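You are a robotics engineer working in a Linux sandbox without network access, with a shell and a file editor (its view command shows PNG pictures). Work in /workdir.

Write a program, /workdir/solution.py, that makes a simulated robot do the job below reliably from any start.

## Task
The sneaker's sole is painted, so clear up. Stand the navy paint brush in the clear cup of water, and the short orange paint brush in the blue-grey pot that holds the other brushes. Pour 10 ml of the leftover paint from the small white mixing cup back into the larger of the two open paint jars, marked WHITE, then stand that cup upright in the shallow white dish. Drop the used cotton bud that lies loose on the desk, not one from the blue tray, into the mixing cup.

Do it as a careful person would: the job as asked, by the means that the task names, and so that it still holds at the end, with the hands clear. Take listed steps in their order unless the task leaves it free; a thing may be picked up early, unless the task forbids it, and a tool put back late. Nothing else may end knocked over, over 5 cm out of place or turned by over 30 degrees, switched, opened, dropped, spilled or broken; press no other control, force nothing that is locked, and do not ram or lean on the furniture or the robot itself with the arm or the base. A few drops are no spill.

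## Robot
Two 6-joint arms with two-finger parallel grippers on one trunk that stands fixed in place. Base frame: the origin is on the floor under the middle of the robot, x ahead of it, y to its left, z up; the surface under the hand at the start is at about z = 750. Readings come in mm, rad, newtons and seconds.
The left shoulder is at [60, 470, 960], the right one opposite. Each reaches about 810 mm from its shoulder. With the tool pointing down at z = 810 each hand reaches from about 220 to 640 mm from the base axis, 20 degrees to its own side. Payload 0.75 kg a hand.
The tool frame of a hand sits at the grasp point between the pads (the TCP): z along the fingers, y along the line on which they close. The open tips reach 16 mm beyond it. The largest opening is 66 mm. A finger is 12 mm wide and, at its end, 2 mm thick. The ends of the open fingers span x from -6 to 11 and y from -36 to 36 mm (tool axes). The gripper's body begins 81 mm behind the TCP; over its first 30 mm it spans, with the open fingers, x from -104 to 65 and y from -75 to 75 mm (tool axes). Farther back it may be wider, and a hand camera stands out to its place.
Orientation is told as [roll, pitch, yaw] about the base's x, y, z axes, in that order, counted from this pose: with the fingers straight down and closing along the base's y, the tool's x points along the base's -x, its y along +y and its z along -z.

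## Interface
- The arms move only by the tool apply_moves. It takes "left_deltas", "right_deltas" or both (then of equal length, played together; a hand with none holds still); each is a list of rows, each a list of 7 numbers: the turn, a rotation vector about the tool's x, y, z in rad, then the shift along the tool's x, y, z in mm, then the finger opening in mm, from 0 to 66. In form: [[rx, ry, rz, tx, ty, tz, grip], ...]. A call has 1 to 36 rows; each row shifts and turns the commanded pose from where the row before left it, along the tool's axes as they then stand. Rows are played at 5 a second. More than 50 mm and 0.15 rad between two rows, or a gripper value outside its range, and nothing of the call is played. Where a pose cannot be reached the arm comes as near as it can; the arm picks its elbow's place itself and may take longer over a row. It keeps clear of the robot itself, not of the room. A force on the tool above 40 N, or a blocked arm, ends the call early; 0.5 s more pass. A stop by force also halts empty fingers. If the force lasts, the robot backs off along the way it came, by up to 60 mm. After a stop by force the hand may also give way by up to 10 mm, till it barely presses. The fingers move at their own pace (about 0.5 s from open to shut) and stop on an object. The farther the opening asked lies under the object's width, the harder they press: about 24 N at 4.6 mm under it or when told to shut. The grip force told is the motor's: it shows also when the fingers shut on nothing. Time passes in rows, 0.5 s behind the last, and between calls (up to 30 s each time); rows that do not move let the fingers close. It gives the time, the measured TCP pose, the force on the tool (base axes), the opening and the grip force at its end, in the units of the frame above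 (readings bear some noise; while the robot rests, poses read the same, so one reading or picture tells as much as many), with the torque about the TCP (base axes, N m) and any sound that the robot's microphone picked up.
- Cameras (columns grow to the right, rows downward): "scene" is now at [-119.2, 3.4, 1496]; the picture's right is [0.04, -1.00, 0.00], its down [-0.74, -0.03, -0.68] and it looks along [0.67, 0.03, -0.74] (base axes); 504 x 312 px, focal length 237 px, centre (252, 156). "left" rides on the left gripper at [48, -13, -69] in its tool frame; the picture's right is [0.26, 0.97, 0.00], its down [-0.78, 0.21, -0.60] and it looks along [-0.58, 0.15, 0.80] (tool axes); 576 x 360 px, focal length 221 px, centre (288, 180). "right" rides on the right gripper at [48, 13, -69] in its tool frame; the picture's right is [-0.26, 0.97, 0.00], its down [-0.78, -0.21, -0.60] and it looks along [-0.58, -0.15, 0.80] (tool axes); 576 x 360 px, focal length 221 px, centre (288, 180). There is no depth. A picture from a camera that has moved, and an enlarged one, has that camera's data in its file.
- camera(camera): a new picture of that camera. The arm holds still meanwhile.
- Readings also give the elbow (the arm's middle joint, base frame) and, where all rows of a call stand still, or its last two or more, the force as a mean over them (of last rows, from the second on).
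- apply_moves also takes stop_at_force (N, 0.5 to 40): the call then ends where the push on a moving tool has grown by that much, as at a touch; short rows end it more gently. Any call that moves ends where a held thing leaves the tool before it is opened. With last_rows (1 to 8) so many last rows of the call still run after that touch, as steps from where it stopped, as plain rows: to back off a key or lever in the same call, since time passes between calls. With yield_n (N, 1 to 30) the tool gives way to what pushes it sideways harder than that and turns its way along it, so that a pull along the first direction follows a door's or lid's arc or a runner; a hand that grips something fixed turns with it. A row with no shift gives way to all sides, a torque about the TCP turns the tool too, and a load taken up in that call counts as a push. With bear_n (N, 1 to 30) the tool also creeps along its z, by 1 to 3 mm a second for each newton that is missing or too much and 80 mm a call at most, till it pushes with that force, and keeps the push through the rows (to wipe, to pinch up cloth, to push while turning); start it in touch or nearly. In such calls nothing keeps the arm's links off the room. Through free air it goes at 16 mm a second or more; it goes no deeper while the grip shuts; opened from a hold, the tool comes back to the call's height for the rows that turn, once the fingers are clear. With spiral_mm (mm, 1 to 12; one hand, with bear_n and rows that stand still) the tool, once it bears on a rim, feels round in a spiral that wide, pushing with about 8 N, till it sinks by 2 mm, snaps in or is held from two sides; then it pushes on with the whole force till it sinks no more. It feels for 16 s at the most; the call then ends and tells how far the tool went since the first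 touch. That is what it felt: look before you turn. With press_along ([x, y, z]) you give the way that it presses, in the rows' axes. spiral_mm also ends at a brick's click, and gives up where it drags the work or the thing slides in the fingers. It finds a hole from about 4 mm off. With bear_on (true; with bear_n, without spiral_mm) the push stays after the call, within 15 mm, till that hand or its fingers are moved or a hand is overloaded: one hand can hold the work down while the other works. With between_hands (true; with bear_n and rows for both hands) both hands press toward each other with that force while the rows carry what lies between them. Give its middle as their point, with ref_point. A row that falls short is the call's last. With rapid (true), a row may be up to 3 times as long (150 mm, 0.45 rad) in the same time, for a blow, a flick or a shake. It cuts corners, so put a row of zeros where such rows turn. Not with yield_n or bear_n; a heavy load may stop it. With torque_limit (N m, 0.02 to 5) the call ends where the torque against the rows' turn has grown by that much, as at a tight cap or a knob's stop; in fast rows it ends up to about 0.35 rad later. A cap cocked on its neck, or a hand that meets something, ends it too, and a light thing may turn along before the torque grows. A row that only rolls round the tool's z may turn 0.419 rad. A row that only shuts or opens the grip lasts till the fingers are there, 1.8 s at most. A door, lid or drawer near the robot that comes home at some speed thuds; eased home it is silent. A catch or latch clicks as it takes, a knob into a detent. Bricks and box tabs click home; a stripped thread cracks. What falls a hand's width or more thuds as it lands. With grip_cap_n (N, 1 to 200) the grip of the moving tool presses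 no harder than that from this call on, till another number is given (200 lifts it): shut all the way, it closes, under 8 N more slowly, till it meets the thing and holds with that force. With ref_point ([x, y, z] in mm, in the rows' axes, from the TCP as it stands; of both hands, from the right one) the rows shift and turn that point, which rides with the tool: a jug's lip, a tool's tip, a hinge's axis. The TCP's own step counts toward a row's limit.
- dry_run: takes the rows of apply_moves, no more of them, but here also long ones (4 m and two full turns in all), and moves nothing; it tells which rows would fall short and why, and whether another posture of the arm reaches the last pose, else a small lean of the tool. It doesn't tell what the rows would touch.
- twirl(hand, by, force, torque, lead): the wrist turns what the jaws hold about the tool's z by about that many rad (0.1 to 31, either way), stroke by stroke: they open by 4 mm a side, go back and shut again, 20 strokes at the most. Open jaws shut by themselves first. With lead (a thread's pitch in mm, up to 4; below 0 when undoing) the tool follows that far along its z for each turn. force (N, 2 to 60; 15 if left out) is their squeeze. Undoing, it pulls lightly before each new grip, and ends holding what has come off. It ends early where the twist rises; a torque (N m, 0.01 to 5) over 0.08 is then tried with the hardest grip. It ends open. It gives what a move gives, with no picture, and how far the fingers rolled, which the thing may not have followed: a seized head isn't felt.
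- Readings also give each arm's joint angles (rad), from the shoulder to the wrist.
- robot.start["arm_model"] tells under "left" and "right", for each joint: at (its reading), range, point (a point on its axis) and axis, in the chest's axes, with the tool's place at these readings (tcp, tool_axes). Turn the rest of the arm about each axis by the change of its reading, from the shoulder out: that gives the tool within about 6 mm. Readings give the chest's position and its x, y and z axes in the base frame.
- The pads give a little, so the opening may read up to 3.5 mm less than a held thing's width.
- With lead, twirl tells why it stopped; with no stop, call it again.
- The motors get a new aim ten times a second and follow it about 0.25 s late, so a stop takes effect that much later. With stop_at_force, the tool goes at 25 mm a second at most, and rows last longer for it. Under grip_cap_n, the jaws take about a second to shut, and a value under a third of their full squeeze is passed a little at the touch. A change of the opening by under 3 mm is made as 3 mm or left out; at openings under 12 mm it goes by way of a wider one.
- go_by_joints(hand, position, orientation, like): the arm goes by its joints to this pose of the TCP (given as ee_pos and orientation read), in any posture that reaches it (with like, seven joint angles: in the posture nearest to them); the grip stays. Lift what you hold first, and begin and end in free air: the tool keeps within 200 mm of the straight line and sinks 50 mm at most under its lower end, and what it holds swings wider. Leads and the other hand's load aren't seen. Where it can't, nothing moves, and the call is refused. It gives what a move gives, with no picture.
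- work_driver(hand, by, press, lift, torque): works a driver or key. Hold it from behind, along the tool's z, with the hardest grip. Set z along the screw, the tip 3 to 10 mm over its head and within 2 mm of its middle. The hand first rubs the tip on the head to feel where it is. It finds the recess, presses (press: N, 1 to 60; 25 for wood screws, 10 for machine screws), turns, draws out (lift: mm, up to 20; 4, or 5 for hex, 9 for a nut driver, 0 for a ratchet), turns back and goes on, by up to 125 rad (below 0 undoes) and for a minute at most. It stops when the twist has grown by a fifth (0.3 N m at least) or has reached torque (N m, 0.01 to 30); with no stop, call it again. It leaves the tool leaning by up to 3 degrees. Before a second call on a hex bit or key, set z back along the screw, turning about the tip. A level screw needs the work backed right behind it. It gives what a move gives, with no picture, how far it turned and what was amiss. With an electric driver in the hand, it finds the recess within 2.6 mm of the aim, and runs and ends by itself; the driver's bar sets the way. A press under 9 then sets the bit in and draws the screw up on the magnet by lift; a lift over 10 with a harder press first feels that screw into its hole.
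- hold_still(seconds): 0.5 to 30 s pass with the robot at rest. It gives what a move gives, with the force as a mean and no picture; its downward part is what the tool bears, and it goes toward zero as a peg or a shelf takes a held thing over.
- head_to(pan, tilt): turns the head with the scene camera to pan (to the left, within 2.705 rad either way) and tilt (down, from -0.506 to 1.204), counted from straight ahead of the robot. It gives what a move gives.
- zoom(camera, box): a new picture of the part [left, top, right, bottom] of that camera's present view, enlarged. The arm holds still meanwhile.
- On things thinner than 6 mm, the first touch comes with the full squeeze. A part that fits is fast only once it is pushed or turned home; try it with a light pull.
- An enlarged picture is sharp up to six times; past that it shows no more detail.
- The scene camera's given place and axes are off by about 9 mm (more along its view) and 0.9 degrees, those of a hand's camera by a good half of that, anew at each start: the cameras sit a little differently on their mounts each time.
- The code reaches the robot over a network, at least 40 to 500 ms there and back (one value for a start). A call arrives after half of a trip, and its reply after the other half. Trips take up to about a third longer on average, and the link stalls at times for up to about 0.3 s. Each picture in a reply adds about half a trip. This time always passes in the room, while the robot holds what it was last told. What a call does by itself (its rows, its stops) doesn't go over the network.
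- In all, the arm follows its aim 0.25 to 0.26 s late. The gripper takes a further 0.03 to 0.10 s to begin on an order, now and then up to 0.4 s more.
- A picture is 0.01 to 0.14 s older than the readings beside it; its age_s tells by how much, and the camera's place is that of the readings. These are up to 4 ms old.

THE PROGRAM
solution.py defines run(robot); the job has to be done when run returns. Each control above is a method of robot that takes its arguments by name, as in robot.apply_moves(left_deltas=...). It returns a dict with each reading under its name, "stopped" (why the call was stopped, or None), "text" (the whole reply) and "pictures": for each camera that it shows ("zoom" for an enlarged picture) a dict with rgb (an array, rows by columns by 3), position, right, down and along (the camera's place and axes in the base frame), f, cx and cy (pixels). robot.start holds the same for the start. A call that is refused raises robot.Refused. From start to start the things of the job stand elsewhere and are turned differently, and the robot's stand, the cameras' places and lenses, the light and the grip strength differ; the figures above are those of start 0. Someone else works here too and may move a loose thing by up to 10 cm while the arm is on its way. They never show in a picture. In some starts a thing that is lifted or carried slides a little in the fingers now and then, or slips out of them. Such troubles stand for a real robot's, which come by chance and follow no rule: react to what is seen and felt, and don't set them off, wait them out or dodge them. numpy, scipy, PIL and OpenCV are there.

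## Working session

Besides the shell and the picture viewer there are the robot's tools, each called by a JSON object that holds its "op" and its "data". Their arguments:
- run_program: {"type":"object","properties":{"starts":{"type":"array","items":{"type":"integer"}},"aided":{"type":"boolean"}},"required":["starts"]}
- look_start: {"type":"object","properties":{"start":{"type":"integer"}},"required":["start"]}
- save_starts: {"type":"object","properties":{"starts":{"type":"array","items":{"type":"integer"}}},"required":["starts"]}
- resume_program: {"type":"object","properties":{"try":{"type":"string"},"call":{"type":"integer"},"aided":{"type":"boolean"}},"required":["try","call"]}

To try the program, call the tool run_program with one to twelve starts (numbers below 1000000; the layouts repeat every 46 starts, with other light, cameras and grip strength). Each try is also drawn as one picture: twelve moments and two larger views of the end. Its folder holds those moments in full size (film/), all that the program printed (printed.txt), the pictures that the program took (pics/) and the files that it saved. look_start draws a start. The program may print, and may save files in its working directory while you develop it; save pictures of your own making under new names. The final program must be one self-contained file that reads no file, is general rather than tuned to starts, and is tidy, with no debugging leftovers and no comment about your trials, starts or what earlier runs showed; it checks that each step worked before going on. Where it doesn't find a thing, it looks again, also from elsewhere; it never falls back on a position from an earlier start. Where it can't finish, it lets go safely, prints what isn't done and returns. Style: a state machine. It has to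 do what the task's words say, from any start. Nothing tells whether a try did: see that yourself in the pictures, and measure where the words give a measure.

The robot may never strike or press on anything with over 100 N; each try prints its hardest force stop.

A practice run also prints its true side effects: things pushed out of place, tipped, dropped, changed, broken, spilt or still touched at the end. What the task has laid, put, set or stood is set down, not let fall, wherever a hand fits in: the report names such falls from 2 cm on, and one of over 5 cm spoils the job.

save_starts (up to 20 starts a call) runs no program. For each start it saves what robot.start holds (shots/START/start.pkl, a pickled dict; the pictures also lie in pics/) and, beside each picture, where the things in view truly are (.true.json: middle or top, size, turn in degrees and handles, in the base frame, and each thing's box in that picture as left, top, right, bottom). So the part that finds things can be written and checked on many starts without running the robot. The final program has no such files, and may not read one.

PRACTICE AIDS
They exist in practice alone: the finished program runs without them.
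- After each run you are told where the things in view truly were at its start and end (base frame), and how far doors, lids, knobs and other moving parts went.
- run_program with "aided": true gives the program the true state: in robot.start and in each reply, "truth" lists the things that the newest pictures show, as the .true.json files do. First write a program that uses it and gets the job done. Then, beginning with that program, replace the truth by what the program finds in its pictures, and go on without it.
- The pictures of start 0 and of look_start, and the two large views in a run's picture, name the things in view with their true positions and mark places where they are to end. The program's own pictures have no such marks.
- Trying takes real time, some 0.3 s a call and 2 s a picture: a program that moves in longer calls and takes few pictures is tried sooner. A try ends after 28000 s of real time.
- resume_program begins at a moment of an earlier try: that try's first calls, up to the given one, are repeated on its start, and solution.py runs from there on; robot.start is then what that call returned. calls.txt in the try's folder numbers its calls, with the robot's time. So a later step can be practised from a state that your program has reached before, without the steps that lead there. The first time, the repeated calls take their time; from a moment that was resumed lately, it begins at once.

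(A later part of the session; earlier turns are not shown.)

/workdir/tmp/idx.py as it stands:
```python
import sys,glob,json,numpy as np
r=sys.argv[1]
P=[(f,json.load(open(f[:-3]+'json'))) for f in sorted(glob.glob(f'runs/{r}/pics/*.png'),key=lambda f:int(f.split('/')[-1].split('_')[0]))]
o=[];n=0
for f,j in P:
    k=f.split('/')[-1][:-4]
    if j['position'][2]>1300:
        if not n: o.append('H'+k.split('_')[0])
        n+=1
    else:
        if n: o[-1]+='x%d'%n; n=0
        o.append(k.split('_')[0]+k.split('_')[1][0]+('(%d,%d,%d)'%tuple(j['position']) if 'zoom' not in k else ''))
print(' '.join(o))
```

View /workdir/tmp/a.png

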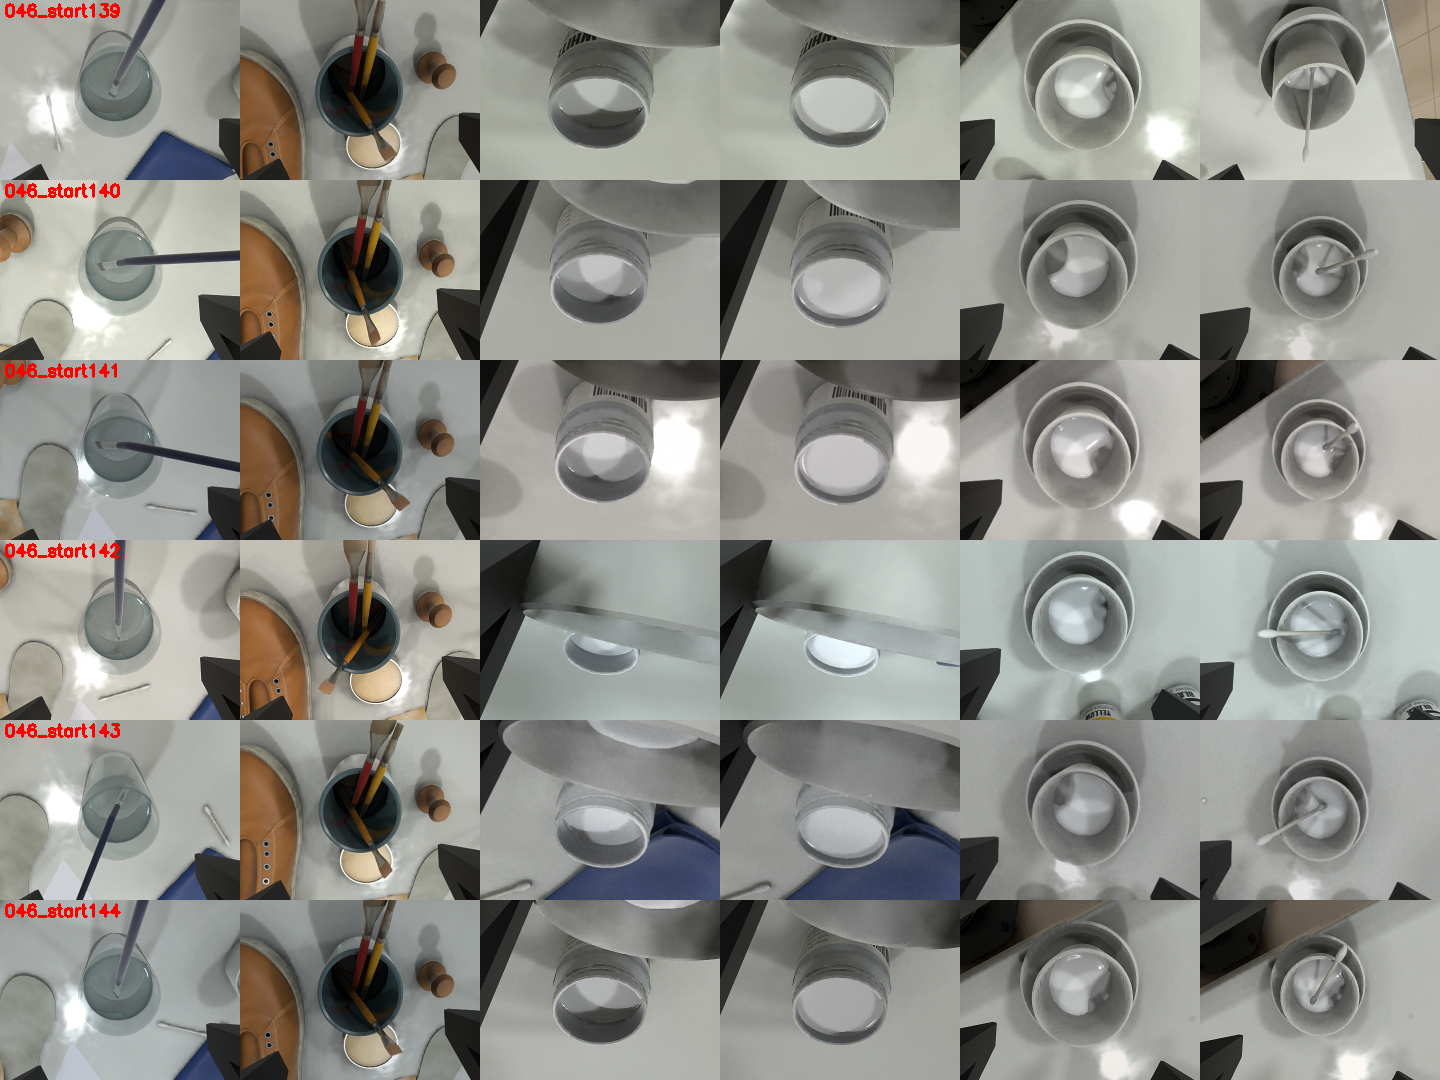

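```bash
cd /workdir && ./py tmp/sheet2.py 046_start{191,146,239,148} && cp tmp/a.png tmp/b.png; ./py tmp/idx.py 046_start149
```

```text
H000x1 000l(269,145,1106) 000r(224,-83,1160) H005x7 015l(333,171,1062) 019l(416,111,1067) 023l(356,153,1046) 027l(401,166,1068) H031x6 040r(338,-132,1060) 044r(405,-123,1064) 048r(359,-113,1055) 052r(347,-32,1045) H056x6 065l(306,281,929) 066z 070l(387,305,885) 071z 075l(326,203,881) 076z 080l(391,303,940) 081z 085l(470,342,901) 086z 090l(428,224,897) 091z 095l(357,94,948) 096z 100l(446,98,905) 101z 105l(358,7,901) 106z 113r(453,-37,940) 114z 117r(450,8,909) 118z 122r(468,-29,915) 123z 126r(459,-213,1058) 127z 131r(223,-36,978) 132z 135r(257,-28,986) 136z 140r(230,8,982) 141z 147l(495,203,964) 148z 154r(410,-295,836) 169r(406,-296,843) 173r(585,-59,1053) H174x1 178r(583,-62,1071) H183x6 192r(439,-25,939) 193z 196r(431,22,907) 197z 200r(484,-33,906) 201z 205r(438,-27,924) 206z 209r(474,-54,951) 210z 213r(412,12,952) 214z 218r(473,-54,949) 219z H222x18 246l(567,204,872) 259l(568,204,879) H264x12 279l(512,130,923) 280z H283x6 292l(546,203,929) 293z 296l(547,201,930) 297z 300l(571,244,914) 301z 304l(502,287,974) 305z 309l(513,263,982) 310z 313l(517,309,986) 314z 317l(579,238,927) 318z 321l(579,238,928) 322z 326l(597,279,915) 327z 330l(478,208,1016) 331z 334l(508,310,1030) 335z 340r(406,-63,978) 341z 347l(387,161,1032) 348z 351l(389,303,1025) 352z 357r(329,-46,1012) 358z 364l(528,446,1027) 365z 370r(457,-164,1012) 371z 377l(391,439,1031) 378z 383r(383,-148,1028) 384z 389l(254,166,1030) 390z 394l(251,308,1031) 395z 400r(230,-29,1024) 401z 404r(504,-286,1021) 405z 410l(249,442,1031) 412z 417r(247,-154,1028) 418z 421r(387,-289,1031) 422z 425r(512,-422,1024) 426z 429r(247,-296,1028) 430z 434r(393,-427,1031) 435z 438r(253,-428,1029) 439z H442x12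 459r(277,-38,888) 475r(279,-36,899) 478r(543,-224,972) H479x2 488r(461,-213,1056) 489z H492x6 501l(344,16,856) 513l(343,17,867) 516l(448,103,861) 519l(455,126,909) 520z 523l(468,180,912) 524z 528l(486,247,918) 532l(487,251,914) 538l(452,126,904) 539z 543l(344,54,848) 546l(352,75,895) 547z 551l(376,152,861) 559l(340,261,934) 560z H563x6 572l(549,154,873) 591l(543,153,872) 594l(412,285,848) H595x2 603l(345,253,969) 604z H608
```

View /workdir/tmp/b.png

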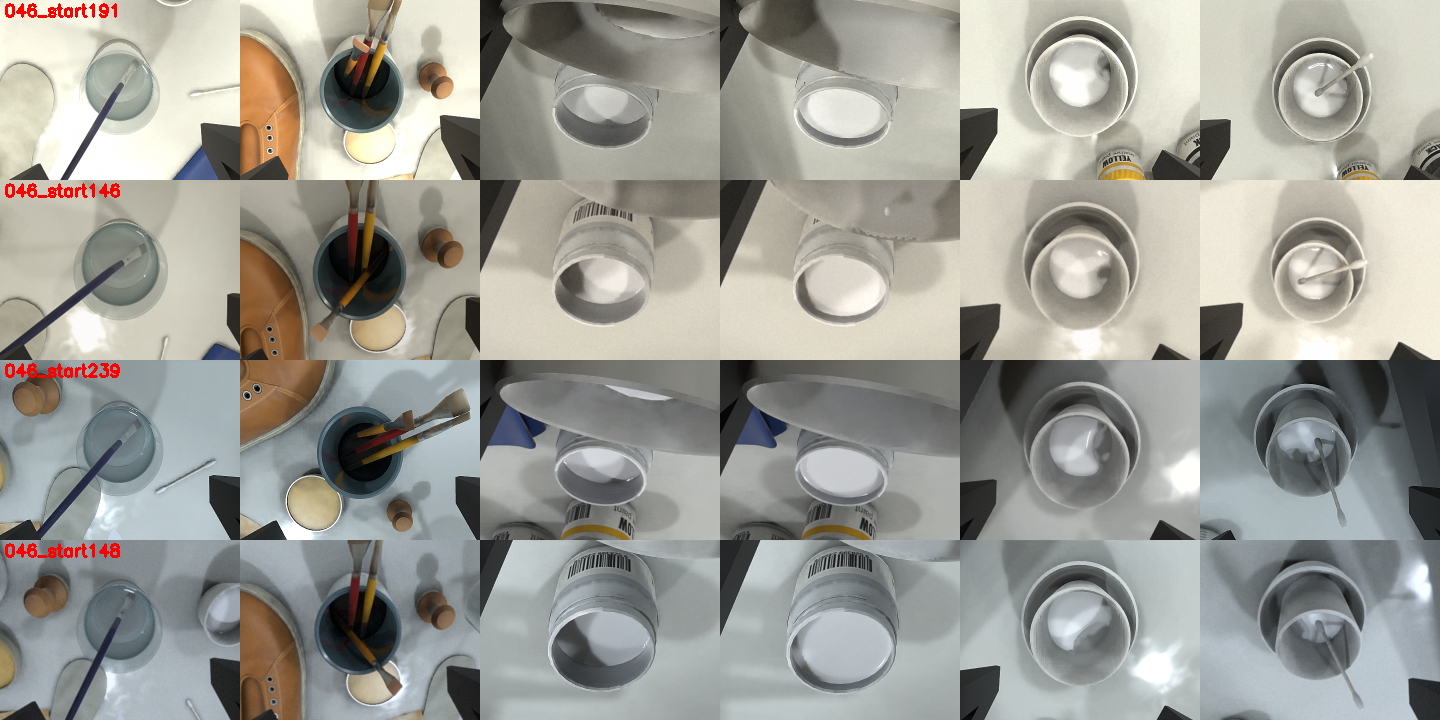

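View /workdir/runs/046_start149/film.png

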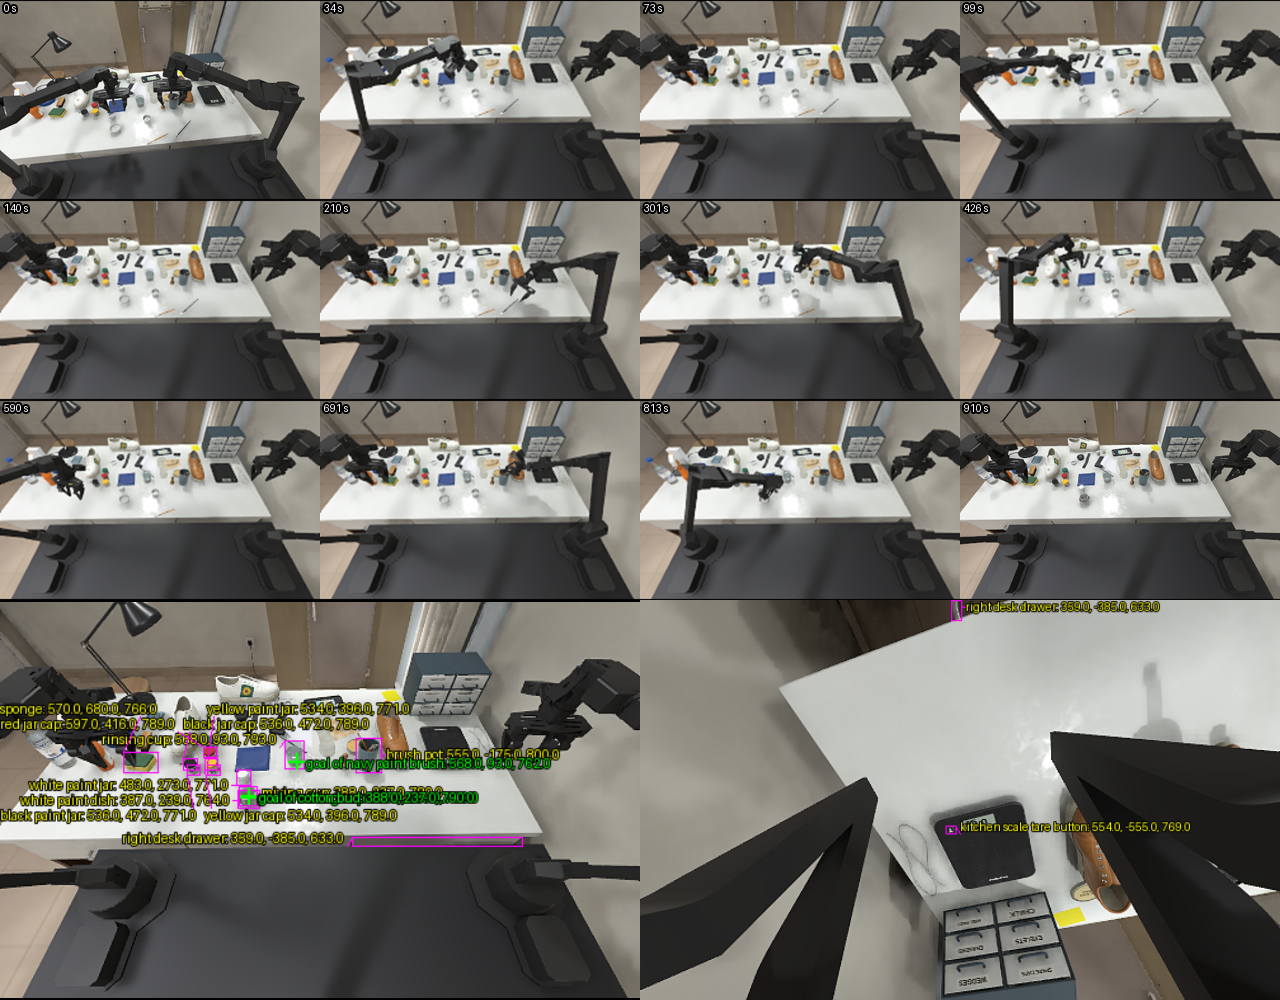

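```bash
cd /workdir && cat tmp/m.py; sed -n 150,300p runs/046_start149/calls.txt | cut -c1-190 | grep -v head_to | grep -v '"scene"' | head -120; ./py tmp/m.py 046_start149 169 173 174 178 193 206 214 246 259 279 280 292
```

```text
# montage of numbered pictures of a run
import sys,glob,numpy as np,cv2
from PIL import Image
T=[]
for a in sys.argv[1:]:
    if '_start' in a: r=a; continue
    f=glob.glob(f'runs/{r}/pics/{int(a):03d}_*.png')[0]; im=cv2.resize(np.array(Image.open(f).convert('RGB')),(480,300),interpolation=cv2.INTER_AREA); cv2.putText(im,r[-2:]+':'+a,(4,16),0,.55,(255,0,0),2); T.append(im)
while len(T)%3: T.append(T[0]*0)
Image.fromarray(np.vstack([np.hstack(T[i:i+3]) for i in range(0,len(T),3)])).save('tmp/a.png')
150 250.3 s apply_moves
151 257.8 s apply_moves
152 258.8 s go_by_joints
153 259.1 s zoom
154 259.4 s zoom
155 259.9 s zoom
156 260.2 s zoom
157 260.7 s zoom
158 261.1 s zoom
159 270.4 s apply_moves
160 271.7 s hold_still
161 271.9 s camera
162 272.3 s zoom
163 274.7 s apply_moves
164 276.0 s hold_still
165 276.3 s camera
166 276.7 s zoom
167 279.7 s apply_moves
168 281.0 s hold_still
169 281.2 s camera
170 281.6 s zoom
171 284.2 s apply_moves
172 285.4 s hold_still
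173 285.7 s camera
174 286.1 s zoom
175 288.7 s apply_moves
176 289.9 s hold_still
177 290.2 s camera
178 290.7 s zoom
179 294.1 s apply_moves
180 295.4 s hold_still
181 295.7 s camera
182 296.2 s zoom
183 299.3 s apply_moves
184 300.6 s hold_still
185 300.9 s camera
186 301.4 s zoom
187 307.2 s apply_moves
188 308.2 s go_by_joints
189 308.4 s zoom
190 308.9 s zoom
191 309.3 s zoom
192 309.6 s zoom
193 310.0 s zoom
194 310.4 s zoom
195 312.1 s zoom
196 312.5 s zoom
197 312.9 s zoom
198 313.3 s zoom
199 313.7 s zoom
200 314.1 s zoom
201 318.6 s zoom
202 318.9 s zoom
203 319.4 s zoom
204 319.8 s zoom
205 320.1 s zoom
206 320.6 s zoom
207 330.0 s apply_moves
208 330.9 s apply_moves
209 331.9 s apply_moves
210 332.9 s apply_moves
211 334.2 s hold_still
212 334.5 s camera
213 336.6 s apply_moves
214 338.4 s apply_moves
215 340.1 s apply_moves
216 341.1 s apply_moves
217 342.1 s apply_moves
218 343.1 s apply_moves
219 344.1 s apply_moves
220 346.9 s apply_moves
221 348.3 s apply_moves
222 350.8 s apply_moves
223 352.1 s hold_still
224 352.4 s camera
225 354.6 s apply_moves
226 359.4 s apply_moves
227 360.6 s go_by_joints
228 360.9 s zoom
229 361.2 s zoom
230 361.6 s zoom
231 362.0 s zoom
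232 362.4 s zoom
233 362.8 s zoom
234 367.3 s zoom
235 367.6 s zoom
236 368.0 s zoom
237 368.4 s zoom
238 368.8 s zoom
239 369.2 s zoom
240 381.4 s apply_moves
241 382.7 s hold_still
242 383.0 s camera
243 383.4 s zoom
244 389.2 s apply_moves
245 390.1 s go_by_joints
246 390.4 s zoom
247 390.8 s zoom
248 391.2 s zoom
249 391.6 s zoom
250 391.9 s zoom
251 392.3 s zoom
252 404.1 s apply_moves
253 405.4 s hold_still
254 405.6 s camera
255 406.0 s zoom
256 407.9 s apply_moves
257 409.2 s hold_still
258 409.4 s camera
259 409.8 s zoom
260 412.6 s apply_moves
261 413.9 s hold_still
262 414.1 s camera
263 414.5 s zoom
264 418.0 s apply_moves
265 419.3 s hold_still
266 419.6 s camera
267 420.0 s zoom
268 424.3 s apply_moves
269 425.6 s hold_still
```

View /workdir/tmp/a.png

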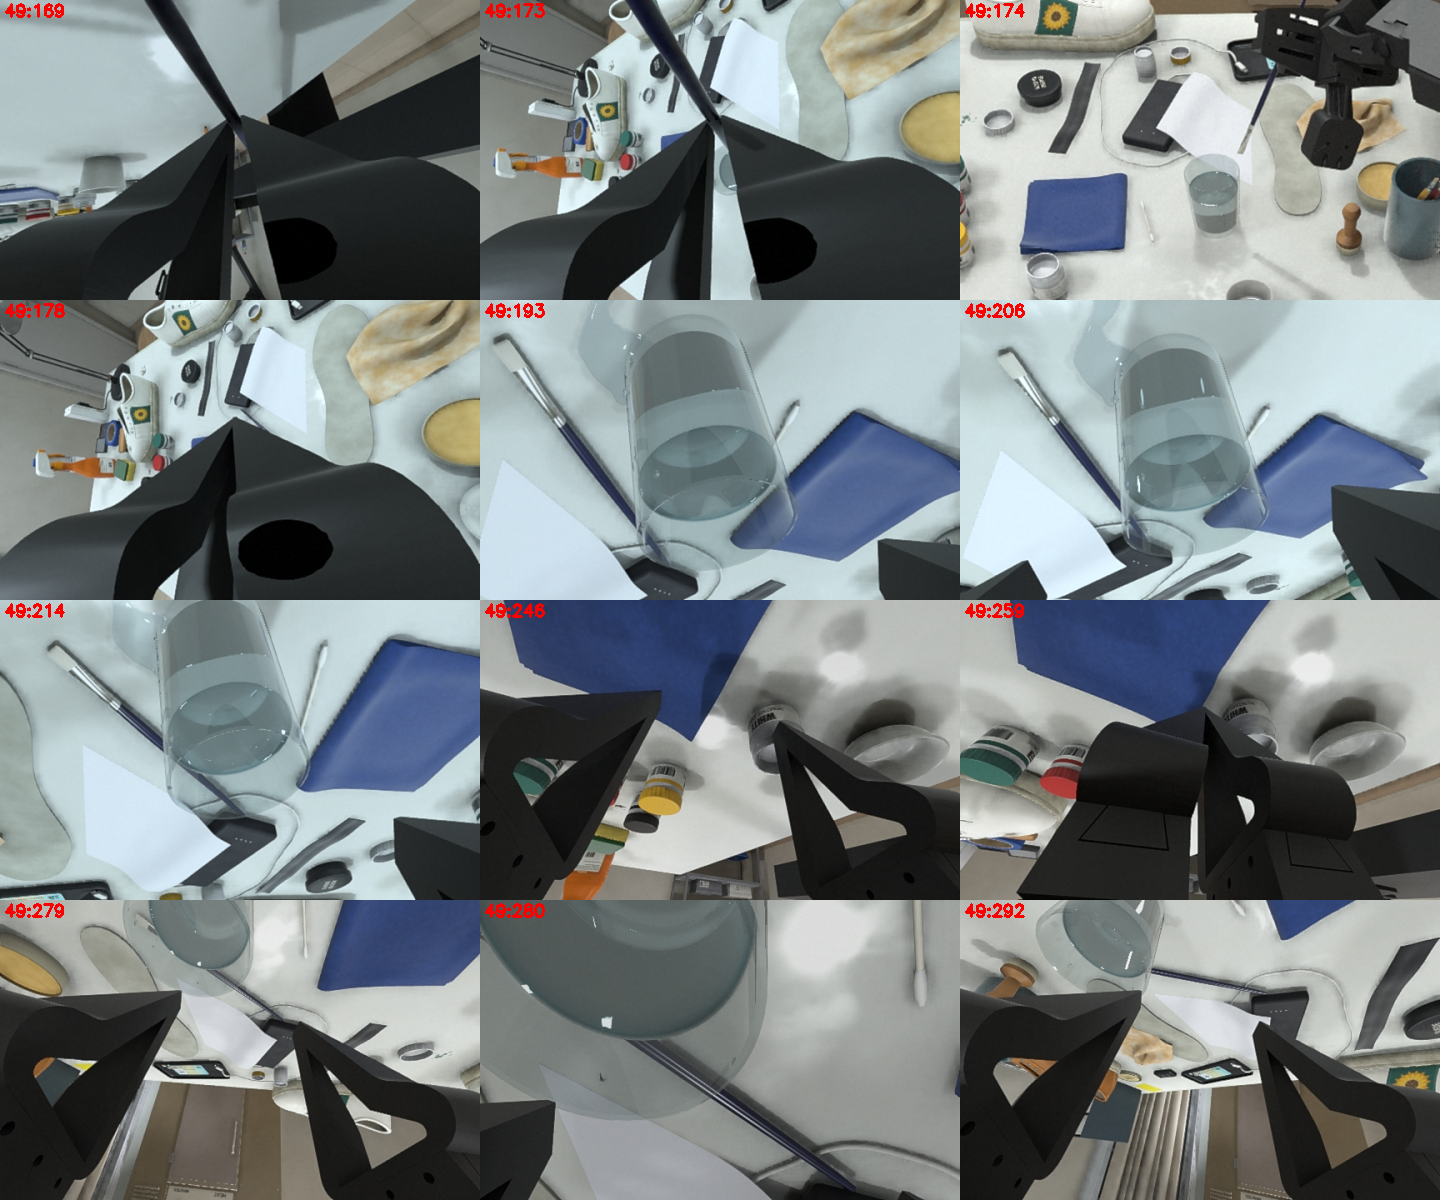

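```bash
cd /workdir && sed -n 125,152p runs/046_start149/calls.txt; ls runs/046_start149/pics | sed -n 340,385p | tr '\n' ' '; ./py tmp/m.py 046_start149 174 175 176 177 179 183 184 185 186 187 188 197
```

```text
125 209.6 s apply_moves
126 210.9 s hold_still
127 211.1 s camera
128 213.1 s apply_moves
129 214.6 s apply_moves
130 216.4 s apply_moves
131 217.4 s apply_moves
132 218.4 s apply_moves
133 219.3 s apply_moves
134 220.3 s apply_moves
135 221.3 s apply_moves
136 222.3 s apply_moves
137 224.9 s apply_moves
138 226.2 s apply_moves
139 228.8 s apply_moves
140 230.1 s hold_still
141 230.4 s camera
142 236.8 s apply_moves
143 238.1 s hold_still
144 238.3 s camera
145 238.9 s zoom
146 243.1 s apply_moves
147 246.7 s apply_moves
148 248.0 s hold_still
149 248.2 s camera
150 250.3 s apply_moves
151 257.8 s apply_moves
152 258.8 s go_by_joints
394_left.png 395_zoom.json 395_zoom.png 400_right.json 400_right.png 401_zoom.json 401_zoom.png 404_right.json 404_right.png 405_zoom.json 405_zoom.png 410_left.json 410_left.png 412_zoom.json 412_zoom.png 417_right.json 417_right.png 418_zoom.json 418_zoom.png 421_right.json 421_right.png 422_zoom.json 422_zoom.png 425_right.json 425_right.png 426_zoom.json 426_zoom.png 429_right.json 429_right.png 430_zoom.json 430_zoom.png 434_right.json 434_right.png 435_zoom.json 435_zoom.png 438_right.json 438_right.png 439_zoom.json 439_zoom.png 442_zoom.json 442_zoom.png 443_zoom.json 443_zoom.png 444_zoom.json 444_zoom.png 445_zoom.json Traceback (most recent call last):
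  File "/workdir/tmp/m.py", line 7, in <module>
    f=glob.glob(f'runs/{r}/pics/{int(a):03d}_*.png')[0]; im=cv2.resize(np.array(Image.open(f).convert('RGB')),(480,300),interpolation=cv2.INTER_AREA); cv2.putText(im,r[-2:]+':'+a,(4,16),0,.55,(255,0,0),2); T.append(im)
      ~~~~~~~~~~~~~~~~~~~~~~~~~~~~~~~~~~~~~~~~~~~~~~^^^
IndexError: list index out of range
```

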